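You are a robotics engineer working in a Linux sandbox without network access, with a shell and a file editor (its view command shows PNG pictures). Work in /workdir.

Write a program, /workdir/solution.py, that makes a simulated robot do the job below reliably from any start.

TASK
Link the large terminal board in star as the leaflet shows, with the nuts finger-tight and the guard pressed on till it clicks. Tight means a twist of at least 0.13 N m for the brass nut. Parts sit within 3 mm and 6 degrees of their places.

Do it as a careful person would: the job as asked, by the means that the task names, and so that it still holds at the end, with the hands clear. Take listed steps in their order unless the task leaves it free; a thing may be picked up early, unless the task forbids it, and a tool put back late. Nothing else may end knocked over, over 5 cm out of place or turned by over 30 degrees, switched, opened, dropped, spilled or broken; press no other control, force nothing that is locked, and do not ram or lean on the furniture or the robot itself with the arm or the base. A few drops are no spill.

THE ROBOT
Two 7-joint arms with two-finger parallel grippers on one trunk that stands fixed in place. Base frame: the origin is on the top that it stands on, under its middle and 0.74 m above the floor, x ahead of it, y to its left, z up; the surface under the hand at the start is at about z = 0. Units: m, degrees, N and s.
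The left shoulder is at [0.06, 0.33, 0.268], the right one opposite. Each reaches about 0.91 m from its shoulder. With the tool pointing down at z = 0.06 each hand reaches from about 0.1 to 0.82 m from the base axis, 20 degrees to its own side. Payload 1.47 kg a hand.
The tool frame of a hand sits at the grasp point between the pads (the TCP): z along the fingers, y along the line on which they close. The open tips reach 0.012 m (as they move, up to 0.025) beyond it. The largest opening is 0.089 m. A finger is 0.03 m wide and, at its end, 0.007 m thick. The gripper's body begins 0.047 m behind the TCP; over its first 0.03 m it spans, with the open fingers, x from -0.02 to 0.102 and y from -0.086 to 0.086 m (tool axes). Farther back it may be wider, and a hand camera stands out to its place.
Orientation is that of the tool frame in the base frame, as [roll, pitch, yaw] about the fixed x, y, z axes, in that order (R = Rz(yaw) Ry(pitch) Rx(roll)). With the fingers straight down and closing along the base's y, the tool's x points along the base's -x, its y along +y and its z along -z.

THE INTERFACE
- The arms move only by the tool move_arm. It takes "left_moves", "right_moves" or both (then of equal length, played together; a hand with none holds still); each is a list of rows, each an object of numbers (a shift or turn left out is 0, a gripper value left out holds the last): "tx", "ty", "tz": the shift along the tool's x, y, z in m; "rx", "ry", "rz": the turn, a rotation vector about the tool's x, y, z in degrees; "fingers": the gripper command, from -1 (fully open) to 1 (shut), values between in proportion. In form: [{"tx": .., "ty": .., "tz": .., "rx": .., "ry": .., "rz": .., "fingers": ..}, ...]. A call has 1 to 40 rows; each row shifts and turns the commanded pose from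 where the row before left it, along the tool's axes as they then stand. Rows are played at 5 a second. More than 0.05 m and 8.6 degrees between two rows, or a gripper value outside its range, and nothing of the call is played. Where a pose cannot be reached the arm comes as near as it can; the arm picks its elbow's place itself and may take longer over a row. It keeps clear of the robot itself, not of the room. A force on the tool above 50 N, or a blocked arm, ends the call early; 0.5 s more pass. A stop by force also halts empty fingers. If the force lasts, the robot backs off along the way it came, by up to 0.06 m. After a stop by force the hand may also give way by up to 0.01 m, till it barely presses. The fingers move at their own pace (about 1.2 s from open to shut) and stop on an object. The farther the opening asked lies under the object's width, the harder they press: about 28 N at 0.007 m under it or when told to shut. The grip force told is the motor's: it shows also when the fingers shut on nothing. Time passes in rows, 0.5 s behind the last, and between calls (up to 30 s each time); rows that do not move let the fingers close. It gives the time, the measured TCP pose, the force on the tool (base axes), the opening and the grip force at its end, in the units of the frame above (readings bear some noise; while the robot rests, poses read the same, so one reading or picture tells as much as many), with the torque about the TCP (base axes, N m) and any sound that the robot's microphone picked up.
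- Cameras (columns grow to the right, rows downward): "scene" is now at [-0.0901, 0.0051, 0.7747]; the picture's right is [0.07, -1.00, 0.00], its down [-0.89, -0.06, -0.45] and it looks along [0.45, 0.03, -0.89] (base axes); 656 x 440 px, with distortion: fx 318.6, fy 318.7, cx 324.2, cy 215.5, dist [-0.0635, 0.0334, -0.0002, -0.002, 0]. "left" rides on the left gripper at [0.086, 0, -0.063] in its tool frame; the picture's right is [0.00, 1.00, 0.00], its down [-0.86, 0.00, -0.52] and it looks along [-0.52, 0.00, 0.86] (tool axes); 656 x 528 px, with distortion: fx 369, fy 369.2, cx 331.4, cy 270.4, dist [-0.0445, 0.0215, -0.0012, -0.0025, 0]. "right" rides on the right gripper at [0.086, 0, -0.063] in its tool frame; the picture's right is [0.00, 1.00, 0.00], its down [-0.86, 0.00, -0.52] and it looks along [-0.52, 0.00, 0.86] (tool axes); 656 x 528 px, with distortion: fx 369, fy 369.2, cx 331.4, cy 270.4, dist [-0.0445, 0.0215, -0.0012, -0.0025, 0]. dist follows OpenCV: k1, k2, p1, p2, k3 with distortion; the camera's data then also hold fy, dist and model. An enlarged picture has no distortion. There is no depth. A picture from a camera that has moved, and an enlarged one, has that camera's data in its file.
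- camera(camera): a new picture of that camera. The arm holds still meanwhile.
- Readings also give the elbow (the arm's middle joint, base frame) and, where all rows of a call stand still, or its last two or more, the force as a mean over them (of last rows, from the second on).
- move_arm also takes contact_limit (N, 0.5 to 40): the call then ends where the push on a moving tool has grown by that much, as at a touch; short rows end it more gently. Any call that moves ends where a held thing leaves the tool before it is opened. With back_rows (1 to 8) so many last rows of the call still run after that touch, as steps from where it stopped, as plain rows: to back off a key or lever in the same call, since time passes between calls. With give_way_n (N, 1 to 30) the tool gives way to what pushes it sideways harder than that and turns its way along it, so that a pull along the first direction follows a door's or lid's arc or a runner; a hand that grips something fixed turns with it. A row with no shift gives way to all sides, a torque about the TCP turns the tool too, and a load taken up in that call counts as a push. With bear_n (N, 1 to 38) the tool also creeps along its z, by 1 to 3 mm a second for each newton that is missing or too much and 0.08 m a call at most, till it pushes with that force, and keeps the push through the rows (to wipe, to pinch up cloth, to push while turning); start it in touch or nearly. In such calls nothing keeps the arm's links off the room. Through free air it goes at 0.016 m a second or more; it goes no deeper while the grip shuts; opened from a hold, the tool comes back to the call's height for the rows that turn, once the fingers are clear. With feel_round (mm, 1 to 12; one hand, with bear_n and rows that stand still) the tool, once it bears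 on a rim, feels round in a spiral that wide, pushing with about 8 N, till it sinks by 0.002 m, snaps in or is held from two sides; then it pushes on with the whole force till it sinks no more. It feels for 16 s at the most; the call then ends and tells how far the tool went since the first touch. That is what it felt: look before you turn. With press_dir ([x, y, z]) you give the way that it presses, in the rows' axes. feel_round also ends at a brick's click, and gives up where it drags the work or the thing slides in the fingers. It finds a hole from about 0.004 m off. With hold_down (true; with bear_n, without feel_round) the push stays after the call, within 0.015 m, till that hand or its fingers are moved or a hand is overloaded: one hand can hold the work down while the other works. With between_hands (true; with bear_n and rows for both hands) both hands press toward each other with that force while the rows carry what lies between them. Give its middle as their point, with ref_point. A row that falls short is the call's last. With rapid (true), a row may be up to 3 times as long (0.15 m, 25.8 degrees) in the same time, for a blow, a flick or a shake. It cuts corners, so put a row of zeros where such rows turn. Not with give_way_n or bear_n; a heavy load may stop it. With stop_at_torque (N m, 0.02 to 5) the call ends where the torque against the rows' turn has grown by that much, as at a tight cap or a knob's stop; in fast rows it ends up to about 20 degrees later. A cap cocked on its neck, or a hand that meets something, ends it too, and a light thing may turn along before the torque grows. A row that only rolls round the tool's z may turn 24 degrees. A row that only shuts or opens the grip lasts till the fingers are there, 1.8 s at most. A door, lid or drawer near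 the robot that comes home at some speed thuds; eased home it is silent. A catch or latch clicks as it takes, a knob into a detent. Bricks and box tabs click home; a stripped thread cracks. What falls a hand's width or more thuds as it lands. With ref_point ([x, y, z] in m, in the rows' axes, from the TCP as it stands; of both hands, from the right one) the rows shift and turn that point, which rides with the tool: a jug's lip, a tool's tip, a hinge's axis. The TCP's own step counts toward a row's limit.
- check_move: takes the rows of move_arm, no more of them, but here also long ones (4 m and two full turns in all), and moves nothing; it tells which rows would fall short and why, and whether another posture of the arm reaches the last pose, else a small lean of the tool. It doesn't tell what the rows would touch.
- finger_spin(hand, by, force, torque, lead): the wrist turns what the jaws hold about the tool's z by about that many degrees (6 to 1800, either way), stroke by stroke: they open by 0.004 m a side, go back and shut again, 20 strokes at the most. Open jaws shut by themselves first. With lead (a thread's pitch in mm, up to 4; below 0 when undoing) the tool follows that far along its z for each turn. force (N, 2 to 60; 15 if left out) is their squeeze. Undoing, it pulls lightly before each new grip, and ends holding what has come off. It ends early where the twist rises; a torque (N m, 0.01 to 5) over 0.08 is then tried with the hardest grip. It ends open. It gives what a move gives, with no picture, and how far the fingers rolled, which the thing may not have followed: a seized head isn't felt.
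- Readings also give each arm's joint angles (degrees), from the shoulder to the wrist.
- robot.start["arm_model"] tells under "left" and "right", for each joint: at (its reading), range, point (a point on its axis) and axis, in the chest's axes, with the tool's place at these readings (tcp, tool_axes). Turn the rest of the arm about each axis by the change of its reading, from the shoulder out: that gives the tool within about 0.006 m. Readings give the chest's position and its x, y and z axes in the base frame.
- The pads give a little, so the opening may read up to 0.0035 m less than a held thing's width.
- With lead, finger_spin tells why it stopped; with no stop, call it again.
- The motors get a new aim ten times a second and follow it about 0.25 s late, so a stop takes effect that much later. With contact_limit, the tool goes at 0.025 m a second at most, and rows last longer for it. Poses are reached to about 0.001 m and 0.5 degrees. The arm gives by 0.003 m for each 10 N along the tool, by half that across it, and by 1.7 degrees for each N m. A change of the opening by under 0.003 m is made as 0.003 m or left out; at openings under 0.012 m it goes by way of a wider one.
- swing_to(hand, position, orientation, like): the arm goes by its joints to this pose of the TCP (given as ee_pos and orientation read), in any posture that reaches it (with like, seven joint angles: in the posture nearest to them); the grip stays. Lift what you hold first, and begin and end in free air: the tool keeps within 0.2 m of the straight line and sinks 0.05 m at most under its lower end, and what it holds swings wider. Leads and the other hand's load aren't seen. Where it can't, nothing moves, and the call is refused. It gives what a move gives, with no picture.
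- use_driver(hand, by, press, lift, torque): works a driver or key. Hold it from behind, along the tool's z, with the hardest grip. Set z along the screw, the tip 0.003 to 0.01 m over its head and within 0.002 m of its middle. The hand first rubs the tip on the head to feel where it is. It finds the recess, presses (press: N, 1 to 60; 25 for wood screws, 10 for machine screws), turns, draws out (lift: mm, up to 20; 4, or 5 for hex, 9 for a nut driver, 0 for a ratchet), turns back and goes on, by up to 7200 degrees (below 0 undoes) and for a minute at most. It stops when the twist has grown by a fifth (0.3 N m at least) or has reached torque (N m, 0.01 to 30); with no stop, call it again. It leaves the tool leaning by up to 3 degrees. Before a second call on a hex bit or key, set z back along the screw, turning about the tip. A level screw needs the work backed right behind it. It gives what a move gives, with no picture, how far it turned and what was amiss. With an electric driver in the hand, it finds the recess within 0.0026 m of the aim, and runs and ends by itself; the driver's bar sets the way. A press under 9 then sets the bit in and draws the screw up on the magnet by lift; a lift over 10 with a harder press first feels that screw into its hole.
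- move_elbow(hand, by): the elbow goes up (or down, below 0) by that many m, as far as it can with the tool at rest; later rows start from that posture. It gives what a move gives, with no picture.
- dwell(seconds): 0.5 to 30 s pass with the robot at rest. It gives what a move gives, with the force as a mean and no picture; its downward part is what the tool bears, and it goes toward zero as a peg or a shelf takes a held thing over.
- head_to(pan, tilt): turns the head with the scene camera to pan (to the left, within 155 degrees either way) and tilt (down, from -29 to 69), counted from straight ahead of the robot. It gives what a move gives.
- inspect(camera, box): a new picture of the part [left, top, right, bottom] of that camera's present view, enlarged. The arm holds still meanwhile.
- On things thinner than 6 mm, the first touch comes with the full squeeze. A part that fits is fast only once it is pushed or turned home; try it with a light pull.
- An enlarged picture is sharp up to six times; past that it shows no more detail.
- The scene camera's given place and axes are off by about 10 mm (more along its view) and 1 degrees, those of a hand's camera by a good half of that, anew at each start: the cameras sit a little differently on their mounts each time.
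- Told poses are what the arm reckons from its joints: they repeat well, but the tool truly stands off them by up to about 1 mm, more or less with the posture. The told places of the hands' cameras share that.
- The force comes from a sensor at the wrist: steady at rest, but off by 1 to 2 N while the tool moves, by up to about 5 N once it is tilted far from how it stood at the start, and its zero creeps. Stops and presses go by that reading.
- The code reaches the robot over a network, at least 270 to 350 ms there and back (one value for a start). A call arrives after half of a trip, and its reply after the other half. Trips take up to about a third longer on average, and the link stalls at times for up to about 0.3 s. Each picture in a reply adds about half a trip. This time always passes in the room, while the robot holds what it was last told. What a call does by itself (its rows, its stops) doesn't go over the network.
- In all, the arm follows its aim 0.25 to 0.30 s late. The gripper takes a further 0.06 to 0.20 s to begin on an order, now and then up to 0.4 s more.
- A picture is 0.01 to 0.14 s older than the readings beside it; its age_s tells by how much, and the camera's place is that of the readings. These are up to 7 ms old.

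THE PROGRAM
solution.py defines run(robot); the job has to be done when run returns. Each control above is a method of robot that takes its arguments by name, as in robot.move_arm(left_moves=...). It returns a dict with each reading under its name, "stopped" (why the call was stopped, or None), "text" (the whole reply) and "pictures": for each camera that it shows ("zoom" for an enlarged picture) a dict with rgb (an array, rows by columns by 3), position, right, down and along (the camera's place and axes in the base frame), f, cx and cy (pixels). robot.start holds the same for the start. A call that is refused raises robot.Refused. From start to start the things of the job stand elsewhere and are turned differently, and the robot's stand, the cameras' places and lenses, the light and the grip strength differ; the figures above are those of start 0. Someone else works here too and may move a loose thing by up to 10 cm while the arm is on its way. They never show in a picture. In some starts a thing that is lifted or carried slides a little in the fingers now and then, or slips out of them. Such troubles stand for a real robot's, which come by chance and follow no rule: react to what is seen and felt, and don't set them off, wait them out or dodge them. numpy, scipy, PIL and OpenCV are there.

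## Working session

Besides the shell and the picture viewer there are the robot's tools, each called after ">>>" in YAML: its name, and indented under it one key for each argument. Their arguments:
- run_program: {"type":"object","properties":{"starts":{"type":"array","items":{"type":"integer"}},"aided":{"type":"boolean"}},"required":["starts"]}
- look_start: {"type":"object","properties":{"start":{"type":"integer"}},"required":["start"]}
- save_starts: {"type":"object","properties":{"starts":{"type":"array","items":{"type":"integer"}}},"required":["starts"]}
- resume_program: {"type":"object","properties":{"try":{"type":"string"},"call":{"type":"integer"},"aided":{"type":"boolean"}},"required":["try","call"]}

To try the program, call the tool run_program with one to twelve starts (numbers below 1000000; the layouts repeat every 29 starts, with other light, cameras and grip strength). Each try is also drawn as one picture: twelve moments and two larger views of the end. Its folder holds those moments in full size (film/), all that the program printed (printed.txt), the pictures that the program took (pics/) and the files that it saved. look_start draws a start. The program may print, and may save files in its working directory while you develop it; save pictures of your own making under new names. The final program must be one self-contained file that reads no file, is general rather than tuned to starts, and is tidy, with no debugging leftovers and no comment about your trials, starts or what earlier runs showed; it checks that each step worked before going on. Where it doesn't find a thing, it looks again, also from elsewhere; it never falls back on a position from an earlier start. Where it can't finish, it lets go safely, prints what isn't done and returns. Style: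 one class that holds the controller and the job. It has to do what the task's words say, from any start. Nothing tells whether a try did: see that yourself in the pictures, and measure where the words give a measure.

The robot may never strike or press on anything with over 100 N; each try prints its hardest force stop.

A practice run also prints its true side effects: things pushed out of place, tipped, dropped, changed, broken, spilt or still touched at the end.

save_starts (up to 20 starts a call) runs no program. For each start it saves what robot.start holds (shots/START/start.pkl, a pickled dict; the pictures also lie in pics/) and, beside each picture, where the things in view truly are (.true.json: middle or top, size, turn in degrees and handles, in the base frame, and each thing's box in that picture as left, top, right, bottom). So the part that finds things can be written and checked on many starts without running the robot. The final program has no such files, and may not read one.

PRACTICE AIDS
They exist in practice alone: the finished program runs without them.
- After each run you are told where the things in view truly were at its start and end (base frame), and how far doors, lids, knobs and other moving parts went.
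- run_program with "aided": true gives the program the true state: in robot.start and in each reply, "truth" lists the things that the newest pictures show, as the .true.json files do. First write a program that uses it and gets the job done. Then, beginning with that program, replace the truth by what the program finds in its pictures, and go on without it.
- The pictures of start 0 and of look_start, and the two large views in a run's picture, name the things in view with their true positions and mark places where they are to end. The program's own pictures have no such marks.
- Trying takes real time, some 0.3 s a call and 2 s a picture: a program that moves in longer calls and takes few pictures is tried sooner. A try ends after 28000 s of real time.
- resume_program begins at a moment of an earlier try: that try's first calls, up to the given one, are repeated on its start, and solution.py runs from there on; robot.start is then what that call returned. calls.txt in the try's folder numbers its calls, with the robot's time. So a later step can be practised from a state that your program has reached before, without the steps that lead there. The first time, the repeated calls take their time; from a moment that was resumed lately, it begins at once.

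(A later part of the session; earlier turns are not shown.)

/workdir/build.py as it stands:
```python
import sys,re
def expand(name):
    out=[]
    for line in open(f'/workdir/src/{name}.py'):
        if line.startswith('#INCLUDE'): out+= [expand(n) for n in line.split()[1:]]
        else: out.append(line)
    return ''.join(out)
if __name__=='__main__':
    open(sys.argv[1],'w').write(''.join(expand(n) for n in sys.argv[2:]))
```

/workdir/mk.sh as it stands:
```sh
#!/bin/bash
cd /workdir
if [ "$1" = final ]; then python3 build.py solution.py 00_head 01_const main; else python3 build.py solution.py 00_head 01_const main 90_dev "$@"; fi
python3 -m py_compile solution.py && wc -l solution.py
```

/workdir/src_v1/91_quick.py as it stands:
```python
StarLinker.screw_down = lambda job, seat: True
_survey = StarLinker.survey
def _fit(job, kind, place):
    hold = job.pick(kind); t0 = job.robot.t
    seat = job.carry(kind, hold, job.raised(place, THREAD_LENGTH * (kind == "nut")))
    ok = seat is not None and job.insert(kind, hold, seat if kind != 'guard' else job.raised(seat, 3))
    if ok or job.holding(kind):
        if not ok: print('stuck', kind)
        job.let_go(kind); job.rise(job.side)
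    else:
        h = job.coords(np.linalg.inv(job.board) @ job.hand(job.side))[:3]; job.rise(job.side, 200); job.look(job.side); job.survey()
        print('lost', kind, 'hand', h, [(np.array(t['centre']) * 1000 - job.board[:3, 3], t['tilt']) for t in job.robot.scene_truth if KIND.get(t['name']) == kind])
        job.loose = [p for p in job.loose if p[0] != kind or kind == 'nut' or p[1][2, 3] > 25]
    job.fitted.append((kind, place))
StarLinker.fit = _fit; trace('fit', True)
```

```bash
cd /workdir; cat src/35_fallen.py src/40_bench.py
```

```text
    def guess_poses(self, views, kind, point, solids):
        """Likely poses of a part that lies anyhow near a point: random guesses, improved by ever smaller random steps."""
        random, size = np.random.default_rng(0), max(PARTS[kind]["size"])
        wires = random.permutation(self.shapes[kind])[:160]
        tints = [self.tint(self.chroma(view["rgb"]) - np.median(self.chroma(view["rgb"]), axis=(0, 1)), PARTS[kind]["hue"]) / 0.16
                 for view in views]
        places = np.c_[point[:2] + random.uniform(-100, 100, (32000, 2)), random.uniform(2, 68, 32000)]
        votes = np.sort([self.sample(cv2.GaussianBlur(tint, (0, 0), 4), self.project(view, places[None]))[0]
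                         for view, tint in zip(views, tints)], axis=0)[1:].prod(axis=0) + 1e-12
        votes *= self.distance(places, solids) > 0
        places = random.choice(places, 600, p=votes / votes.sum())
        turns = Rotation.from_quat(random.normal(size=(len(places), 4))).as_matrix()

        def merit(turns, places, layers):
            total = 0
            pairs = np.einsum("nij,pkj->npki", turns, wires[:, :2], optimize=True) + places[:, None, None]
            inside = 0.7 * pairs[:, :50, 0] + 0.3 * places[:, None]
            for view, tint, (features, width) in zip(views, tints, layers):
                shown = self.showing(wires, np.einsum("nji,nj->ni", turns, self.eye(view)[:3, 3] - places))
                pixels, normals = self.edge_pixels(view, pairs)
                contrast = self.contrast(features, pixels, normals * width)
                total += (shown * contrast / (contrast + 0.4)).sum(axis=1) / shown.sum(axis=1)
                total += 0.5 * self.sample(tint, self.project(view, inside)).mean(axis=1)
            return total - 0.2 * np.maximum(0, -pairs[..., 2].min(axis=(1, 2)) - 1)

        for blur in (1.2 + size / 40, 1.4, 0.7):
            widths = [blur * self.scale(view, point) for view in views]
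            layers = [(cv2.GaussianBlur(self.features(view["rgb"]), (0, 0), 0.6 * width), width) for view, width in zip(views, widths)]
            score = merit(turns, places, layers)
            for step in np.geomspace(2.5 * blur, 0.5 * blur, 40):
                spin = random.normal(size=places.shape) * step / np.hypot(*np.array(PARTS[kind]["size"])[[[1, 0, 0], [2, 2, 1]]]) * 2
                trial = turns @ Rotation.from_rotvec(spin).as_matrix(), places + random.normal(size=places.shape) * step * 0.6
                new = merit(*trial, layers)
                turns[new > score], places[new > score] = trial[0][new > score], trial[1][new > score]
                score = np.maximum(score, new)
            best = np.argsort(-score)[:len(score) // 4]
            turns, places = turns[best], places[best]
        return [np.r_[np.c_[turn, place], [(0, 0, 0, 1)]] for turn, place in zip(turns, places)]

    def turn_guard(self, views, pose):
        """The guard's pose, rolled so that its open face is the bottom: that face is darker than its rim."""
        along, across = np.meshgrid(np.r_[-54:-18:3, 21:55:3], np.r_[-14.3, 14.3, -12:12.1:1.5])
        face = np.stack([along, across, np.full(along.shape, -15.5)], axis=-1)

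        def openness(turned):
            shades, weights = [0.11 * turned[2, 2]], [0.01]
            for view in views:
                eye = (np.linalg.inv(turned) @ self.eye(view))[:3, 3]
                light = np.median(self.sample(view["features"][..., 2], self.project(view, self.apply(turned, face))), axis=1)
                shades.append(light[:2].min() - np.median(light[2:]))
                weights.append(max(0, -(eye[2] + 15.5) / np.linalg.norm(eye) - 0.15))
            return np.average(shades, weights=weights)

        return max((pose @ self.pose(roll=roll) for roll in range(0, 360, 90)), key=openness)

    # ------------------------------------------------------ knowing the bench

    @staticmethod
    def bounds(kind):
        return np.outer(PARTS[kind]["size"], (-0.5, 0.5)).ravel()

    def solids(self, without=None):
        """All that is known to stand on the bench, as boxes with their frames."""
        parts = [*self.loose, *((kind, self.board @ place) for kind, place in self.fitted)]
        return ([(self.board, box) for box in BOARD_SOLIDS] + self.furniture
                + [(pose, box) for kind, pose in self.stands for box in PARTS[kind]["stand"]]
                + [(pose, self.bounds(kind)) for kind, pose in parts if pose is not without])

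    def find_furniture(self):
        """Finds the board and the leaflet with the scene camera, turning the head if need be."""
        for turn in (None, (0, 58), (-20, 58), (20, 58)):
            if turn:
                self.call("head_to", pan=turn[0], tilt=turn[1])
            view = self.look("scene")
            self.board = self.find_board(view)
            if self.board is not None:
                self.furniture = [(self.pose(self.board[0, 3]), box) for box in BACK_WALL]
                leaflet = self.find_leaflet(view)
                if leaflet is not None:
                    self.furniture.append((leaflet, LEAFLET_SHEET))
                    return
        raise RuntimeError("the board or the leaflet is not to be seen")

    def hover(self, point, z, twist, back=0.0):
        """Takes the open hand over a point, or short of it on the camera's side; tells whether it got there."""
        goal = self.around(self.side, *self.polar(self.side, self.pose(*point)), z, twist) @ self.pose(-back)
        stops = self.route(self.side, goal, min(z, TRAVEL_HEIGHT))
        return stops is not None and not self.move(self.side, *stops, gap=FULL_GAP)

    def calibrate(self):
        """Looks at the board's marks from several sides to fix the board and the seat of the hand's camera."""
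        sign, views = SIDES[self.side], []
        for x, y, z, twist in ((0, 0, 165, -100), (0, 0, 165, 0), (0, 0, 165, 100), (-25, 40, 125, 40),
                               (25, -20, 140, -50), (0, 20, 190, 60)):
            if self.hover(self.apply(self.board, (x, y * sign, 0)), z, twist * sign):
                views.append(self.look(self.side))
            if len(views) >= 4:
                start = self.board, self.mount_error[self.side]
                for turn in (0, 180):
                    self.board, self.mount_error[self.side] = start[0] @ self.pose(yaw=turn), start[1]
                    if self.fit_views(views):
                        return
                self.board, self.mount_error[self.side] = start
        raise RuntimeError(f"the {self.side} hand's camera does not make out the board's marks")

    def fit_views(self, views):
        spread, sightings = ((15, 15, 1e-3, 3), (6, 6, 6, 0.8, 0.8, 0.8)), []
        for view in views:
            sightings.append((view, *self.sight_marks(view, self.board, 30)))
            self.adjust(sightings, *spread)
        sightings = [(view, *self.sight_marks(view, self.board, 2)) for view in views]
        return sum(len(places) for _, places, _ in sightings) >= 22 and self.adjust(sightings, *spread) < 0.6

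    def fix_board(self, view):
        """Corrects the board's pose for the arm's present posture."""
        sighting = (view, *self.sight_marks(view, self.board, 3))
        if len(sighting[1]) >= 2:
            self.adjust([sighting], (1, 1, 0.5, 0.3))

    def hints(self, view, kind):
        """Points where a view suggests a part, leaving out the board, the leaflet and parts of other kinds."""
        known = [(self.board, box) for box in BOARD_SOLIDS[1:]] + [(self.board @ p, self.bounds(k)) for k, p in self.fitted]
        known += [(pose, self.bounds(other) * 1.15) for other, pose in self.loose if other != kind]
        return self.spot(view, kind, known + self.furniture[-1:])

    def enter(self, kind, pose):
        self.forget(kind, pose, 14 + PARTS[kind]["size"][1] / 4)
        self.loose.append((kind, pose))

    def forget(self, kind, pose, within=0.01):
        self.loose = [part for part in self.loose if part[0] != kind or np.linalg.norm((part[1] - pose)[:3, 3]) > within]

    def lose(self, kind, pose):
        """Notes that a part may now lie anyhow, somewhere near a pose."""
        self.astray[kind] = pose[:3, 3]
        self.forget(kind, pose, np.inf)

    def notice(self, view, kind, near=None):
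        """Enters the upright parts of a kind that a view shows; with a point, only the nearest. Gives their poses."""
        wanted = sum(step[0] == kind for step in STEPS) - sum(done == kind for done, _ in self.fitted)
        points, found = self.hints(view, kind)[:wanted + 3], []
        if near is not None:
            points, wanted = [near] + sorted(points, key=lambda point: np.linalg.norm(point - near)), 1
        size = PARTS[kind]["size"]
        for point in points:
            if len(found) < wanted and all(self.box_distance(point, pose, self.bounds(kind)) > 6 for pose in found):
                quality, pose = self.match(self.enlarge(view, point, 0.9 * max(size) + 4), kind, point)
                if quality > 0.45:
                    found.append(pose)
                    self.enter(kind, pose)
                    if "stand" in PARTS[kind] and pose[2, 3] > size[2] / 2 + 3:
                        self.stands = [s for s in self.stands if np.linalg.norm((s[1] - pose)[:3, 3]) > 28] + [(kind, pose)]
        return found

    def overviews(self):
        """Views of the bench: from the scene camera, then from both hands in several directions."""
        self.use(None)
        view = self.look("scene")
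        close = self.enlarge(view, self.board[:3, 3], 100)
        self.adjust([(close, *self.sight_marks(close, self.board, 30))], (1e-3,) * 4, (6, 6, 10, 0.7, 0.7, 0.7))
        self.loose = []
        for kind in PARTS:
            if kind not in self.astray:
                self.notice(view, kind)
        yield view
        for side, twist in itertools.product(SIDES, (0, 60, 120, -60, -120)):
            self.use(side)
            if self.hover(self.apply(self.board, (-60, 0, 0)), 280, twist):
                yield self.look(side)

    def sides_near(self, pose, loyalty=150):
        return sorted(SIDES, key=lambda side: self.polar(side, pose)[0] - loyalty * (side == self.side))

    def circle(self, point, radius):
        """Views of the surroundings of a point from all round; none if the hands cannot get round it."""
        for side in self.sides_near(self.pose(*point)):
            self.use(side)
            views, way = [], -1 if self.twist(side, self.hand(side)) > 0 else 1
            for twist in (-135, -45, 45, 135, 90, 0, -90):
                if len(views) < 4 and self.hover(point, TRAVEL_HEIGHT, way * twist, 30):
                    views.append(self.enlarge(self.look(side), point, radius))
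            if len(views) >= 3:
                return views
        return []

    def study(self, kind, point):
        """Enters a part that lies anyhow near a point, if looks from all round and closer looks both show one."""
        views, solids = self.circle(point, np.inf), self.solids()
        guesses = self.guess_poses(views, kind, point, solids) if views else []
        fits = [self.refine(views, kind, guess, False, (3, 3, 3, 8, 8, 8), 1.2) for guess in guesses]
        resting = [(share, pose) for share, pose in fits for outline in [self.apply(pose, self.shapes[kind][:, 0])]
                   if share > 0.4 and min(self.distance(outline, solids).min(), outline[:, 2].min()) < 4]
        if resting:
            pose = max(resting, key=lambda fit: fit[0])[1]
            views = self.circle(pose[:3, 3], 0.6 * max(PARTS[kind]["size"]) + 10) or views
            share, pose = max((self.refine(views, kind, pose @ self.pose(yaw=yaw, roll=roll), False, (2, 2, 2, 8, 8, 8), 0.8)
                               for yaw in range(0, PARTS[kind]["period"], 20 if kind == "nut" else 180) for roll in (0, 180)),
                              key=lambda fit: fit[0])
            if kind == "guard":
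                pose = self.turn_guard(views, pose)
            elif kind != "barrier" and pose[2, 2] < 0:
                pose = pose @ self.pose(roll=180)
            if share > 0.48:
                self.enter(kind, pose)

    def search(self, kind):
        """Looks for a part from more and more places, first as it was laid out, then as if it had fallen.
        Pauses after each look."""
        yield
        if kind not in self.astray:
            for view in self.overviews():
                if view["camera"] != "scene":
                    self.notice(view, kind)
                yield
        last = self.astray.setdefault(kind, self.board[:3, 3])
        on_board = self.apply(self.board, [(0, 60, 0), (0, -60, 0)])
        studied = []
        for points in itertools.chain([[last]], ([*self.hints(view, kind)[:3], *on_board] for view in self.overviews())):
            for point in points:
                if all(np.linalg.norm((point - other)[:2]) > 45 for other in studied):
                    studied.append(point)
                    self.study(kind, point)
                    yield

    def find(self, kind):
        """The pose of a loose part; of several, the one nearest to the board."""
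        for _ in self.search(kind):
            poses = [pose for other, pose in self.loose if other == kind]
            if poses:
                return min(poses, key=lambda pose: np.linalg.norm((pose - self.board)[:2, 3]))
        raise RuntimeError(f"no {kind} is to be seen")
```

```bash
cd /workdir; cat src/50_take.py src/60_fit.py
```

```text
    # ------------------------------------------------- taking and laying down

    def placings(self, part, period, grip):
        """Hand poses for one grip on a part, each with the way up from it, a cost and how much the pads cover."""
        length, width, height = grip["size"]
        tips = self.box_points((-15, 15, -width / 2 - 10, width / 2 + 10, -TIP, -TIP))
        for yaw, flip in itertools.product(range(0, 180, period), (0, 180)):
            frame = part @ self.pose(yaw=yaw + grip["turn"][0], roll=grip["turn"][1])
            level = frame @ self.pose(pitch=np.degrees(np.arctan2(frame[2, 0], frame[2, 2]))) @ self.pose(yaw=flip)
            face = self.apply(frame, self.box_points((-length / 2, length / 2, 0, 0, -height / 2, height / 2), 0.9))
            for lean, shift in itertools.product(LEANS, grip["shifts"]) if self.tilt(level) < 40 else ():
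                pose = level @ self.pose(shift, 0, grip["tip"] + 15 * abs(np.sin(np.radians(lean))), 0, lean) @ self.pose(z=TIP)
                pose[:3, 3] += level[:3, 2] * max(0, 0.6 - self.apply(pose, tips)[:, 2].min()) / level[2, 2]
                pad = self.apply(np.linalg.inv(pose), face)
                covered = ((np.abs(pad[:, 0]) < 15) & (pad[:, 2] > -TIP)).sum()
                if covered and (not grip["fits"] or self.tilt(np.linalg.inv(part) @ pose) < MOST_TILT):
                    cost = grip["cost"] + abs(lean) + abs(shift) / 3 + self.tilt(level) * (2 if grip["fits"] else 1)
                    yield pose, level[:3, 2], cost, covered

    def grasps(self, kind, part, side):
        """Ways for a hand to take a part, the best first: cost, pose, way up, opening and grip."""
        solids = self.solids(without=part) + [(np.eye(4), box) for box in CAMERA_POLE]
        solids = [solid for solid in solids if self.box_distance(part[:3, 3], *solid) < 260]
        out = []
        for grip in GRIPS[kind]:
            placings = list(self.placings(part, PARTS[kind]["period"], grip))
            most = max((placing[3] for placing in placings), default=0)
            for pose, up, cost, covered in placings:
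                twist, wrist = self.twist(side, pose), self.polar(side, pose @ self.pose(z=250))[0]
                if covered < 0.3 * most or abs(twist) > 155 or wrist < 165:
                    continue
                cost += 30 * (1 - covered / most) + 1.5 * max(0, 195 - wrist) + abs(twist) / 25
                cost += abs(twist - self.twist(side, self.hand(side))) / 25
                cost += 45 * sum(np.linalg.norm((pose - other)[:3, 3]) < 20 and pose[:3, 1] @ other[:3, 1] > 0.9
                                 for other in self.failed_grasps)
                for slack in (12, 5):
                    gap = grip["size"][1] + slack
                    fingers, body = self.clearance([pose, self.pose(*35 * up) @ pose, self.pose(*70 * up) @ pose], gap, solids)
                    risk = 5 * max(0, 6 - fingers) + 3 * max(0, 20 - body) + 150 * (min(fingers, body) < 0.7) + 2 * (12 - slack)
                    out.append(dict(cost=cost + risk, pose=pose, up=up, gap=gap, grip=grip))
                    if fingers > 3:
                        break
        return sorted(out, key=lambda grasp: grasp["cost"])

    def plan_grasp(self, kind, part, seat, loyalty):
        """Chooses a hand and a grasp; gives the grasp, and the way to a pose above it and aside, to look from."""
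        grasps = {}
        for (floor, ceiling), side in itertools.product(((0, 150), (150, 400)), self.sides_near(part, loyalty)):
            if side not in grasps:
                grasps[side] = self.grasps(kind, part, side)
            for grasp in [grasp for grasp in grasps[side] if floor <= grasp["cost"] < ceiling][:30]:
                self.use(side)
                if grasp["grip"]["fits"] and not self.seatings(kind, np.linalg.inv(grasp["pose"]) @ part, grasp["grip"], seat):
                    continue
                above = self.pose(*75 * grasp["up"]) @ grasp["pose"]
                aside = max((above @ self.pose(y=y) for y in (-20, 20)), key=lambda pose: self.polar(side, pose)[0])
                stops = self.route(side, aside, onward=[above, grasp["pose"]])
                if stops:
                    return grasp, stops
        raise RuntimeError(f"the {kind} lies where no hand can take it")

    def holding(self):
        """Whether the jaws are still kept apart by the part that they took."""
        return self.held is not None and self.gap(self.side) > max(self.held["grip"]["size"][1] - 10, 0) + 1.5

    def lift(self, kind, part):
        """Lifts the part that was just taken, first drawing it away from the arm's foot if it lies close to that.
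        Tells whether it came freely."""
        hand = self.hand(self.side)
        outward = self.apply(part, self.box_points(self.bounds(kind), 10))[:, :2] - self.shoulder[self.side]
        nearest = min(outward, key=np.linalg.norm)
        away = self.pose(*nearest * max(0, 88 / np.linalg.norm(nearest) - 1))
        stops = self.raised(hand, 2), away @ self.raised(hand, 4), away @ self.raised(hand, 22)
        return not self.move(self.side, *stops, contact_limit=20)

    def take(self, kind, part, grasp):
        """Goes down to a grasp, shuts the jaws and lifts; tells whether the part is in the hand."""
        side, width = self.side, grasp["grip"]["size"][1]
        above = self.pose(*75 * grasp["up"]) @ grasp["pose"]
        self.move(side, above, gap=grasp["gap"])
        if not self.lower(side, grasp["pose"], 14, 8, grasp["up"]):
            x, _, z, _, pitch, _ = self.coords(np.linalg.inv(self.hand(side)) @ grasp["pose"])
            hold = self.pose(x, 0, z, 0, pitch) @ np.linalg.inv(grasp["pose"]) @ part
            hold = max((hold @ self.pose(yaw=yaw) for yaw in range(0, 360, PARTS[kind]["period"])), key=lambda h: h[1, 1])
            if -2.9 < self.set_gap(side, width - 10) - width < 1.2 and self.lift(kind, part):
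                self.forget(kind, part)
                self.held = dict(kind=kind, pose=hold, grip=grasp["grip"])
                return True
            self.set_gap(side, grasp["gap"])
        self.move(side, above)
        return False

    def pick(self, kind, seat):
        """Takes a part and lifts it, after a last look from just above."""
        seen, self.failed_grasps = None, []
        for _ in range(16):
            part = self.find(kind) if seen is None else seen
            grasp, stops = self.plan_grasp(kind, part, seat, 150 if seen is None else 1000)
            off = self.coords(np.linalg.inv(self.hand(self.side)) @ stops[-1])
            if seen is None or np.linalg.norm(off[:3]) > 30 or np.linalg.norm(off[3:]) > 14:
                stopped = self.move(self.side, *stops, gap=FULL_GAP)
                if stopped or kind not in self.astray:
                    self.forget(kind, part)
                    seen = None if stopped else next(iter(self.notice(self.look(self.side), kind, part[:3, 3])), None)
                    if seen is None:
                        self.failed_grasps.append(grasp["pose"])
                    continue
            if self.take(kind, part, grasp):
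                return
            seen = None
            self.failed_grasps.append(grasp["pose"])
            self.lose(kind, part)
        raise RuntimeError(f"the {kind} could not be picked up")

    def held_points(self, hand):
        return self.apply(hand @ self.held["pose"], self.shapes[self.held["kind"]][:, 0])

    def carrying_height(self, goal):
        """The height of the hand at which the held part passes over the board, on its way to a hand pose."""
        hang = max(hand[2, 3] - self.held_points(hand)[:, 2].min() for hand in (self.hand(self.side), np.eye(4), goal))
        top = max([61] + [place[2, 3] + PARTS[kind]["size"][2] / 2 for kind, place in self.fitted])
        return max(hang, TIP) + top + 24

    def let_go(self):
        self.set_gap(self.side, self.held["grip"]["size"][1] + 9)
        self.held = None

    def laying_pose(self):
        """The hand's tilt and height that lay the held part on the bench, as near to a good way to rest as can be."""
        options = []
        for (axis, cost), limit in itertools.product(PARTS[self.held["kind"]]["rests"], (MOST_TILT, 40, 28)):
            up = self.held["pose"][:3, :3] @ axis
            needed, about = np.degrees(np.arccos(np.clip(up[2], -1, 1))), np.array([up[1], -up[0], 0])
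            hand = np.eye(4)
            hand[:3, :3] = Rotation.from_rotvec(about * min(needed, limit) / (np.linalg.norm(about) + 1e-9), degrees=True).as_matrix()
            lowest = self.apply(hand, np.vstack(self.hand_points(self.held["grip"]["size"][1] + 9)))[:, 2].min()
            bottom = self.held_points(hand)[:, 2].min()
            fall = max(0, bottom - lowest + 0.5)
            options.append((cost + needed - 0.8 * min(needed, limit) + 2 * fall, self.raised(hand, fall - bottom)))
        return min(options, key=lambda option: option[0])[1]

    def lay_down(self):
        """Lays the held part on a free spot of the bench, along the arm if it can be."""
        side, kind, tilted = self.side, self.held["kind"], self.laying_pose()
        solids = self.solids() + [(np.eye(4), box) for box in CAMERA_POLE]
        spots = [self.around(side, distance, bearing, 0) for distance in (290, 350, 410) for bearing in range(-90, 91, 10)]
        spots = [spot for spot in spots if spot[0, 3] > 90 and abs(spot[1, 3]) < 470 and self.distance(spot[:3, 3], solids) > 85]
        spots.sort(key=lambda spot: np.linalg.norm((spot - self.hand(side))[:2, 3]))
        heading = np.degrees(np.arctan2(*(tilted @ self.held["pose"])[1::-1, 0]))
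        for yaws, spot in itertools.product(((0, 180), (45, -45, 135, -135), (90, -90)), spots[:8]):
            goals = [spot @ self.pose(yaw=yaw - heading) @ tilted for yaw in yaws]
            for goal in sorted(goals, key=lambda pose: abs(self.twist(side, pose))):
                height, back = self.carrying_height(goal), goal @ self.pose(z=45)
                stops = (min(self.clearance([goal, back], 60, solids)) > 10
                         and self.route(side, self.raised(goal, 45), height, [goal, back]))
                if stops:
                    if not self.move(side, *stops):
                        self.lower(side, goal, 10, 3)
                    self.lose(kind, self.hand(side) @ self.held["pose"])
                    self.let_go()
                    self.move(side, self.hand(side) @ self.pose(z=45), step=12)
                    return
        raise RuntimeError(f"there is no room to lay the {kind} down")

    # ----------------------------------------------------------- fitting a part

    def seatings(self, kind, hold, grip, seat):
        """The turns of a seat at which the hand has room with a part so held, by the twist that they need."""
        goals = [(self.board @ seat @ self.pose(yaw=yaw) @ np.linalg.inv(hold), seat @ self.pose(yaw=yaw))
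                 for yaw in range(0, 360, PARTS[kind]["period"])]
        goals.sort(key=lambda goal: abs(self.twist(self.side, goal[0])))
        return [turned for goal, turned in goals
                for fingers, body in [self.clearance([goal], grip["size"][1] + 9, self.solids())] if fingers > -0.5 and body > 5]

    def carry(self, seat):
        """Brings the held part over its seat. Gives the seat, turned to suit the hand; None if it did not get there."""
        side, kind, hold = self.side, self.held["kind"], self.held["pose"]
        for seat in self.seatings(kind, hold, self.held["grip"], seat):
            goal = self.board @ seat @ np.linalg.inv(hold)
            height = self.carrying_height(goal)
            over = self.raised(goal, height - goal[2, 3])
            stops = self.route(side, over, height, [goal])
            if stops:
                # Lengthwise to the box's wall the link could fall into the gap behind it, so it is turned first.
                turned = self.pose(*(stops[0] - over)[:3, 3]) @ over
                if kind == "link" and self.reachable(side, [stops[0], turned, *stops[1:], goal]):
                    stops.insert(1, turned)
                if self.move(side, *stops):
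                    return None
                self.move(side, self.raised(goal, PARTS[kind]["entry"] + 16), contact_limit=5)
                return seat if self.holding() else None
        return None

    def check_hold(self, view):
        """Corrects the held part's pose where the hand's camera clearly shows that it slid down or tipped."""
        kind, hand = self.held["kind"], self.hand(self.side)
        expected = hand @ self.held["pose"]
        view = self.enlarge(view, expected[:3, 3], 0.5 * max(PARTS[kind]["size"]) + 10)
        order = [0, 1, 2, 3, 4, 5] if abs(self.held["pose"][1, 1]) > 0.7 else [1, 0, 2, 3, 5, 4]
        aside, down = [-0.6, 0, 0.6], np.arange(-16, 3, 0.5)
        choices = []
        for margin, axes in ((0, ([-1, 0, 1], aside, [-1, 0, 1], [0], [0], [0])),
                             (0.05, ([0], aside, down, [0], [0], [0])),
                             (0.2, (np.arange(-4, 4.1, 0.5), aside, down, [0], np.arange(-9, 10, 1.5), [0]))):
            for start in self.scan(view, kind, expected, False, [axes[i] for i in order], 0.5):
                share, pose = self.refine([view], kind, start, False, (0.6, 0.6, 0.6, 0.3, 0.5, 0.5), 0.5)
                change = self.coords(np.linalg.inv(expected) @ pose) * [len(axes[i]) > 3 for i in order]
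                choices.append((max(share, 0.3) - margin, change))
        self.held["pose"] = self.held["pose"] @ self.pose(*max(choices, key=lambda choice: choice[0])[1])

    def insert(self, seat):
        """Lowers the held part onto its seat, feeling for it if it meets a rim; tells whether it got there."""
        side, spec = self.side, PARTS[self.held["kind"]]
        slack = min(0.6 * spec["entry"], 5.5)
        for _ in range(3):
            view = self.look(side)
            self.fix_board(view)
            self.check_hold(view)
            goal = self.board @ seat @ np.linalg.inv(self.held["pose"])
            self.lower(side, self.raised(goal, -2), spec["entry"] + 2, spec["push"])
            if self.holding() and slack < self.hand(side)[2, 3] - goal[2, 3] < spec["entry"] + 8:
                down = -(self.hand(side) @ TOOL_TO_HAND)[2, :3]
                self.play(side, [{}] * 10, bear_n=14, feel_round=3, press_dir=list(down))
            short = self.hand(side)[2, 3] - goal[2, 3]
            if not self.holding() or short <= slack:
                return self.holding()
            self.move(side, self.raised(self.hand(side), 8), self.raised(goal, max(spec["entry"] + 16, short + 8)))
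        return False

    def upright(self, place, period):
        """The upright hand pose with the fingertips at a place on the board that needs the least twist."""
        poses = [self.board @ place @ self.pose(z=TIP, yaw=yaw) for yaw in range(0, 360, period)]
        return min(poses, key=lambda pose: abs(self.twist(self.side, pose)))

    def seen_at(self, kind, place):
        """Looks at a place on the board, if need be from several sides. Gives the pose of the part that stands on or
        straight over it, relative to the place; None if there is none."""
        side = self.side
        self.rise(side)
        self.move(side, self.hand(side), gap=FULL_GAP)
        for twist in (None, -50, 50):
            if twist is None or self.hover(self.apply(self.board, place[:3, 3]), 170, twist):
                view = self.look(side)
                self.fix_board(view)
                pose = self.board @ place
                view = self.enlarge(view, pose[:3, 3], 0.9 * max(PARTS[kind]["size"]) + 4)
                axes = ([0], [0], np.arange(-3, 18, 0.5), range(0, 60, 5) if kind == "nut" else [0], [0], [0])
                share, found = max((self.refine([view], kind, start, True, (0.5, 0.5, 2, 3, 1, 1), 0.5)
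                                    for start in self.scan(view, kind, pose, True, axes, 0.5)), key=lambda fit: fit[0])
                if share > 0.55:
                    return np.linalg.inv(pose) @ found
        return None

    def spin_nut(self, nut, most):
        """Turns the nut on its stud, by a number of degrees at the most; gives the turn, and whether it ended tight."""
        side = self.side
        grip = self.upright(self.pose(*nut[:3, 3] - (0, 0, 2), yaw=self.coords(nut)[3]), 60)
        off = self.coords(np.linalg.inv(self.hand(side)) @ grip)
        if np.linalg.norm(off[3:]) > 5 or np.linalg.norm(off[:3]) > 15:
            self.rise(side, grip[2, 3] + 16)
            self.move(side, self.raised(grip, max(16, self.hand(side)[2, 3] - grip[2, 3])), gap=PARTS["nut"]["size"][1] + 9)
        self.lower(side, grip, 10, 5)
        turned = 0.0
        for _ in range(6):
            if abs(turned) > abs(most) - 60:
                break
            stopped = self.call("finger_spin", hand=side, by=float(np.clip(most - turned, -1080, 1080)),
                                lead=float(np.sign(most)) * THREAD_PITCH, torque=TIGHT if most > 0 else 3 * TIGHT)
            turned += np.sign(most) * abs(float(re.search(r"fingers rolled: (-?[\d.]+)", self.reading["text"]).group(1)))
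            if stopped:
                return turned, "torque asked" in self.reading["text"]
        return turned, False

    def screw_home(self, place, nut):
        """Runs the nut down until it is tight on the link; a nut that jams on the way is undone. Tells whether it is home."""
        for _ in range(3):
            due = 360 * (nut - place)[2, 3] / THREAD_PITCH
            turned, tight = self.spin_nut(nut, due + 900)
            found = self.seen_at("nut", place)
            if tight and (abs(turned - due) < 300 or found is not None and found[2, 3] < 1.2):
                return True
            if found is None:
                return False
            nut = place @ found
            if tight:
                self.spin_nut(nut, -360 * (THREAD_LENGTH - found[2, 3]) / THREAD_PITCH - 450)
                self.set_gap(self.side, PARTS["nut"]["size"][1] + 9)
                return False
        return False

    def press_home(self, kind, place, forces):
        """Presses on a part's top with the shut fingers, harder each time; tells whether it clicked or stands home."""
        side, self.heard = self.side, []
        top = self.upright(place @ self.pose(z=PARTS[kind]["size"][2] / 2 + np.interp(0, *TIP_REACH) - TIP), 180)
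        self.rise(side, top[2, 3] + 35)
        self.move(side, self.raised(top, 35), gap=0)
        for force in (*forces, None):
            touched = self.lower(side, self.raised(top, -3), 6, 3)
            proud = self.hand(side)[2, 3] - top[2, 3]
            if not touched or proud > 9:
                return False
            if proud < 1.0 and (kind != "guard" or self.heard or force is None):
                return True
            if force:
                self.play(side, [{}] * 10, bear_n=force)
                self.move(side, self.raised(self.hand(side), 14))
        return False

    def fasten(self, kind, place, seat):
        """Screws or presses home the part that was just set on its seat; tells whether it now sits in its place."""
        if kind == "nut":
            return self.screw_home(place, seat)
        if kind != "link" and not self.press_home(kind, place, (30, 36) if kind == "guard" else (15, 22)):
            return False
        found = self.seen_at(kind, place)
        return found is not None and found[2, 3] < 5 and self.tilt(found) < 4

    def fit(self, kind, place):
        """Does one step of the leaflet, starting over with the part wherever it ends up if something goes wrong."""
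        entrance = self.raised(place, THREAD_LENGTH * (kind == "nut"))
        for _ in range(9):
            self.pick(kind, entrance)
            seat = self.carry(entrance) if self.held["grip"]["fits"] else None
            if seat is not None and self.insert(seat):
                self.let_go()
                if self.fasten(kind, place, seat):
                    self.fitted.append((kind, place))
                    return
            if self.holding():
                self.lay_down()
            else:
                self.held = None
                self.lose(kind, self.hand(self.side))
        raise RuntimeError(f"the {kind} could not be fitted")

    def work(self):
        for side in SIDES:
            self.park(side)
        self.find_furniture()
        for side in SIDES:
            self.use(side)
            self.calibrate()
        for kind, place in STEPS:
            self.fit(kind, self.pose(*place))

    def withdraw(self):
        """Lets go of what is still held, on the bench, and takes the hands clear."""
        if self.holding():
            self.lay_down()
        self.use(None)

    def run(self):
        for stage in (self.work, self.withdraw):
            try:
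                stage()
            except (RuntimeError, self.robot.Refused) as trouble:
                print(f"Stopped: {trouble}.")
        missing = [kind for kind, _ in STEPS[len(self.fitted):]]
        print("Not fitted: " + ", ".join(missing) + "." if missing else "The board is linked in star.")
```

```bash
cd /workdir; cat src/90_dev.py src/91_quick.py src/exp_drop.py tmp/lg.py
```

```text
# ---------------------------------------------------------------- development wrapper
import pickle, traceback, time as _time
np.set_printoptions(precision=1, suppress=True, linewidth=250)
KIND = {'star link': 'link', 'brass nut': 'nut', 'phase barrier': 'barrier', 'finger guard': 'guard'}
LOG = open('log.txt', 'w')
def log(*a): print(*a, file=LOG, flush=True)
class Spy:
    def __init__(s, robot):
        s.r = robot; s.start = robot.start; s.Refused = robot.Refused; s.n = 0; s.truth = robot.start.get('truth') or []; s.job = None; s.t = 0; s.npic = 0
    def __getattr__(s, name):
        def f(**k):
            r = getattr(s.r, name)(**k); s.n += 1
            if r.get('truth'): s.truth = r['truth']
            if name == 'camera' and k['camera'] == 'scene': s.scene_truth = r.get('truth') or []
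            if name in ('camera', 'inspect'):
                log(f'  #{s.n} {name} {k}'); return r
            if name == 'check_move':
                if 'every row' not in r['text']: log(f'  #{s.n} check: no')
                return r
            side = k.get('hand') or ('left' if 'left_moves' in k else 'right')
            kk = {a: (len(b) if a.endswith('moves') else b) for a, b in k.items() if a not in ('position', 'orientation', 'like', 'hand', 'press_dir')}
            j = s.job; j.reading = r; s.t = r['time']
            extra = [l[:170] for l in r['text'].split('\n') if not re.match(r'(time|left_|right_|chest|head pan|truth|left joints|right joints)', l) and l.strip()]
            log(f'  #{s.n} t{r["time"]:.0f} {name} {side[0]} {list(kk.values())[:1]} {dict(list(kk.items())[1:]) or ""}', j.coords(j.hand(side)), 'F', j.force(side), 'g%.1f' % j.gap(side), extra or '')
            return r
        return f
def true_err(job, kind, pose):
    T = [t for t in job.robot.truth if KIND.get(t['name']) == kind]
    if not T: return ''
    t = min(T, key=lambda t: np.linalg.norm(np.array(t['centre']) * 1000 - pose[:3, 3])); c = job.coords(pose)
    return f"err {c[:3] - np.array(t['centre']) * 1000} yaw {job.wrap(c[3] - t['yaw'] - 90 * (kind == 'barrier'), PARTS[kind]['period']):.1f} tilt {t['tilt']}"
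def short(job, v):
    if isinstance(v, np.ndarray): return str(job.coords(v)) if v.shape == (4, 4) else str(v)
    if isinstance(v, dict): return v.get('camera', '{}')
    if isinstance(v, (list, tuple)): return '[' + ', '.join(short(job, x) for x in v[:4]) + ']'
    if isinstance(v, float): return '%.2f' % v
    return str(v)
def trace(name, enter=False):
    old = getattr(StarLinker, name)
    def f(job, *a, **k):
        if enter: log(f'> {name}', *[short(job, x) for x in a])
        was = job.held and job.held['pose']; nl = len(job.loose)
        t = _time.process_time(); r = old(job, *a, **k); more = ''
        if name == 'match': more = true_err(job, a[1], r[1])
        if name == 'check_hold': more = 'moved ' + short(job, np.linalg.inv(was) @ job.held['pose']) + ' ' + true_err(job, job.held['kind'], job.hand(job.side) @ job.held['pose'])
        if name in ('fix_board', 'calibrate', 'find_furniture'): more = 'board ' + short(job, job.board) + ' mount ' + (short(job, job.mount_error[job.side]) if job.side else '')
        if name == 'study': more = ' | '.join(short(job, p) + ' ' + true_err(job, k_, p) for k_, p in job.loose if k_ == a[0]) + ' q ' + str(np.round(job.__dict__.get('_q', []), 2).tolist()[-3:])
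        if name == 'plan_grasp': g = r[0]; more = f"{job.side} cost {g['cost']:.0f} gap {g['gap']} grip {GRIPS[a[0]].index(g['grip'])} {short(job, g['pose'])}"
        if name == 'refine':
            if len(a[0]) > 1: job.__dict__.setdefault('_q', []).append(r[0])
            job._last = r[0]; return r
        if name == 'seen_at': more = 'q %.2f' % job._last
        if name in ('fit', 'lay_down'): more = str([(KIND[t['name']], t['centre'], t['yaw'], t['tilt']) for t in job.robot.truth if KIND.get(t['name']) == (a[0] if a else '')])
        log(f'< {name}', *([] if enter else [short(job, x) for x in a if isinstance(x, str)]), '=', '' if name == 'plan_grasp' else short(job, r), more, '(%.1fs)' % (_time.process_time() - t))
        return r
    setattr(StarLinker, name, f)
for n in ('fit', 'pick', 'carry', 'insert', 'screw_home', 'press_home', 'study', 'lay_down'): trace(n, True)
for n in ('match', 'check_hold', 'fix_board', 'calibrate', 'find_furniture', 'plan_grasp', 'seen_at', 'take', 'spin_nut', 'refine', 'laying_pose'): trace(n)
def run(robot):
    spy = Spy(robot); job = spy.job = StarLinker(spy)
    try: job.run()
    except Exception: print(traceback.format_exc()[-700:]); log(traceback.format_exc())
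    print('t', spy.t, 'calls', spy.n, 'astray', list(job.astray))
def _fasten(job, kind, place, seat, old=StarLinker.fasten):
    if kind in ('nut', 'guard'): job.rise(job.side); return True
    return old(job, kind, place, seat)
StarLinker.fasten = _fasten
STEPS[-1] = ('guard', (STUD_ROW, 0, 54.5, 90))
import random
def _pack(view): return dict(camera=view['camera'], lens=view['lens'], told=view['told'], png=cv2.imencode('.png', np.uint8(view['rgb']))[1])
def _run(job):
    for side in SIDES: job.park(side)
    job.find_furniture()
    for side in SIDES: job.use(side); job.calibrate()
    job.survey(); ref = _pack(job.enlarge(job.look('scene'), job.board[:3, 3], 130))
    rnd = random.Random(int(job.board[0, 3] * 1000))
    for kind, place in STEPS:
        place = job.pose(*place)
        try: hold = job.pick(kind)
        except RuntimeError as e: log('skip', e); continue
        side = job.side
        seat = min((place @ job.pose(yaw=y) for y in range(0, 360, PARTS[kind]['period'])), key=lambda s: abs(job.twist(side, job.board @ s @ np.linalg.inv(hold))))
        goal = job.board @ seat @ np.linalg.inv(hold)
        hang = -job.apply(hold, job.box_points(job.bounds(kind)))[:, 2].min(); height = max(hang + 105, TRAVEL_HEIGHT)
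        stops = job.route(side, job.raised(goal, height - goal[2, 3]), height) or [job.raised(job.hand(side), 90)]
        poses = job.path(side, stops); rows = job.rows(poses)
        far = [i for i, p in enumerate(poses[1:]) if np.linalg.norm((p - poses[0])[:2, 3]) < 190]
        i = rnd.choice(far[1:]); rows[max(i - 1, 0)].update(job.jaws(PARTS[kind]['size'][1] + 14))
        job.play(side, rows)
    job.use(None); scene = job.look('scene'); T = [t for t in job.robot.scene_truth if t['name'] in KIND]
    data = dict(ref=ref, scene=_pack(scene), close=_pack(job.enlarge(scene, job.board[:3, 3], 130)), board=job.board, mount=job.mount_error, furniture=job.furniture, stands=job.stands, parts=[])
    for t in T:
        c = np.array(t['centre']) * 1000; data['parts'].append(dict(kind=KIND[t['name']], truth=t, zoom=_pack(job.enlarge(scene, c, 0.9 * max(PARTS[KIND[t['name']]]['size']) + 4)), views=[]))
    job.loose = []
    near = lambda p: min(SIDES, key=lambda s: np.linalg.norm(job.shoulder[s] - 1000 * np.array(p['truth']['centre'][:2])) + 400 * (np.linalg.norm(job.shoulder[s] - 1000 * np.array(p['truth']['centre'][:2])) < 190))
    for p in sorted(data['parts'], key=near):
        t = p['truth']; job.use(near(p)); c = np.linalg.inv(job.board) @ np.r_[np.array(t['centre']) * 1000, 1]
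        print(p['kind'][:3], np.round(c[:3]), t['tilt'], end='; ')
        if t['tilt'] < 4 and c[2] < PARTS[p['kind']]['lying'][0][2] + 2: continue
        for twist in (-120, -40, 40, 120):
            if job.hover_over_board(c[0] + 8, c[1] - 6, 150, twist): p['views'].append(_pack(job.look(job.side)))
    pickle.dump(data, open('drops.pkl', 'wb'))
StarLinker.run = _run
import sys,re
# usage: lg.py run pattern [n lines] [occurrence]
L=open(f'/workdir/runs/{sys.argv[1]}/log.txt').read().split('\n')
idx=[i for i,l in enumerate(L) if re.search(sys.argv[2],l)]
n=int(sys.argv[3]) if len(sys.argv)>3 else 30; k=int(sys.argv[4]) if len(sys.argv)>4 else 0
out=[];no=0
for l in L[idx[k]:]:
    if 'check: no' in l: no+=1; continue
    if no: out.append(f'  (no x{no})'); no=0
    if 'inspect {' in l: continue
    l=re.sub(r'stopped in row \d+ \(\w+ hand\): the force on the tool changed.*','TOUCH',l); l=re.sub(r'; the commanded pose.*','',l); l=re.sub(r'\s+',' ',l).replace('move_arm ','').replace("'contact_limit': ",'').replace("camera {'camera': ","pic ")
    out.append(l[:260])
print('\n'.join(out[:n]))
```

```bash
cd /workdir; ./mk.sh 91_quick
```

```text
1339 solution.py
```

>>> run_program:
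  starts: [3,13,27,28]
  aided: true

```text
start 3: the program ran to its end; ended at 402 s after 209 calls; force stops 0; side effects: none; picture: runs/016_start3/film.png
truly, at the start (base frame, m): star link middle [0.29, 0.11, 0.018], turned 0.0 degrees; phase barrier middle [0.245, -0.302, 0.03], turned -90.0 degrees; phase barrier middle [0.245, -0.358, 0.03], turned -90.0 degrees; brass nut middle [0.265, 0.196, 0.005], turned 107.0 degrees; brass nut middle [0.341, 0.301, 0.005], turned 31.0 degrees; brass nut middle [0.214, 0.162, 0.005], turned 124.0 degrees; finger guard middle [0.225, -0.445, 0.016], turned -13.0 degrees; leaflet middle [0.568, -0.02, 0.133], turned -73.0 degrees
truly, at the end (base frame, m): star link middle [0.333, -0.1, 0.046], turned -90.0 degrees; phase barrier middle [0.285, -0.077, 0.06], turned -90.0 degrees; phase barrier middle [0.285, -0.122, 0.06], turned -90.0 degrees; brass nut middle [0.332, -0.1, 0.061], turned 60.0 degrees; brass nut middle [0.332, -0.145, 0.061], turned 0.0 degrees; brass nut middle [0.333, -0.055, 0.061], turned 120.0 degrees; finger guard middle [0.333, -0.1, 0.053], turned 90.0 degrees
The board is linked in star.
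t 401.4 calls 209 astray []

start 13: the program ran to its end; ended at 841 s after 432 calls; force stops 0; side effects: none; picture: runs/016_start13/film.png
truly, at the start (base frame, m): star link middle [0.19, 0.26, 0.018], turned 0.0 degrees; phase barrier middle [0.145, -0.152, 0.03], turned -90.0 degrees; phase barrier middle [0.145, -0.208, 0.03], turned -90.0 degrees; brass nut middle [0.24, 0.184, 0.005], turned 65.0 degrees; brass nut middle [0.149, 0.184, 0.005], turned 62.0 degrees; finger guard middle [0.362, -0.178, 0.016], turned 0.0 degrees; leaflet middle [0.443, 0.096, 0.133], turned -99.0 degrees
truly, at the end (base frame, m): star link middle [0.233, 0.051, 0.046], turned -90.0 degrees; phase barrier middle [0.185, 0.073, 0.06], turned -90.0 degrees; phase barrier middle [0.185, 0.027, 0.06], turned -90.0 degrees; brass nut middle [0.233, 0.005, 0.061], turned 120.0 degrees; brass nut middle [0.233, 0.095, 0.061], turned -60.0 degrees; brass nut middle [0.232, 0.05, 0.061], turned -119.0 degrees; finger guard middle [0.233, 0.05, 0.053], turned -90.0 degrees
The board is linked in star.
t 840.4 calls 431 astray ['nut']

start 27: the program ran to its end; ended at 498 s after 261 calls; force stops 0; side effects: none; picture: runs/016_start27/film.png
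truly, at the start (base frame, m): star link middle [0.29, 0.16, 0.018], turned 0.0 degrees; phase barrier middle [0.245, -0.252, 0.03], turned -90.0 degrees; phase barrier middle [0.245, -0.308, 0.03], turned -90.0 degrees; brass nut middle [0.43, 0.124, 0.005], turned 21.0 degrees; brass nut middle [0.217, 0.258, 0.005], turned -9.0 degrees; finger guard middle [0.296, -0.195, 0.016], turned -177.0 degrees; leaflet middle [0.629, 0.036, 0.133], turned -104.0 degrees
truly, at the end (base frame, m): star link middle [0.333, -0.049, 0.046], turned -90.0 degrees; phase barrier middle [0.285, -0.028, 0.06], turned -90.0 degrees; phase barrier middle [0.285, -0.072, 0.06], turned 90.0 degrees; brass nut middle [0.332, -0.005, 0.061], turned 0.0 degrees; brass nut middle [0.332, -0.05, 0.061], turned -60.0 degrees; brass nut middle [0.333, -0.095, 0.061], turned -120.0 degrees; finger guard middle [0.332, -0.048, 0.055], turned -90.0 degrees
The board is linked in star.
t 498.1 calls 261 astray ['barrier']

start 28: the program ran to its end; ended at 532 s after 289 calls; force stops 0; side effects: none; picture: runs/016_start28/film.png
truly, at the start (base frame, m): star link middle [0.19, 0.21, 0.018], turned 0.0 degrees; phase barrier middle [0.145, -0.202, 0.03], turned -90.0 degrees; phase barrier middle [0.145, -0.258, 0.03], turned -90.0 degrees; brass nut middle [0.269, 0.141, 0.005], turned -132.0 degrees; brass nut middle [0.195, 0.143, 0.005], turned 90.0 degrees; brass nut middle [0.232, 0.264, 0.005], turned -104.0 degrees; finger guard middle [0.297, -0.279, 0.016], turned -154.0 degrees; leaflet middle [0.547, 0.081, 0.133], turned -86.0 degrees
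truly, at the end (base frame, m): star link middle [0.233, 0.0, 0.046], turned -90.0 degrees; phase barrier middle [0.185, -0.023, 0.06], turned -90.0 degrees; phase barrier middle [0.185, 0.022, 0.06], turned -90.0 degrees; brass nut middle [0.232, 0.0, 0.061], turned 60.0 degrees; brass nut middle [0.232, 0.045, 0.061], turned -58.0 degrees; brass nut middle [0.232, -0.045, 0.061], turned -60.0 degrees; finger guard middle [0.232, 0.0, 0.053], turned -90.0 degrees
The board is linked in star.
t 532.2 calls 289 astray ['barrier']
```

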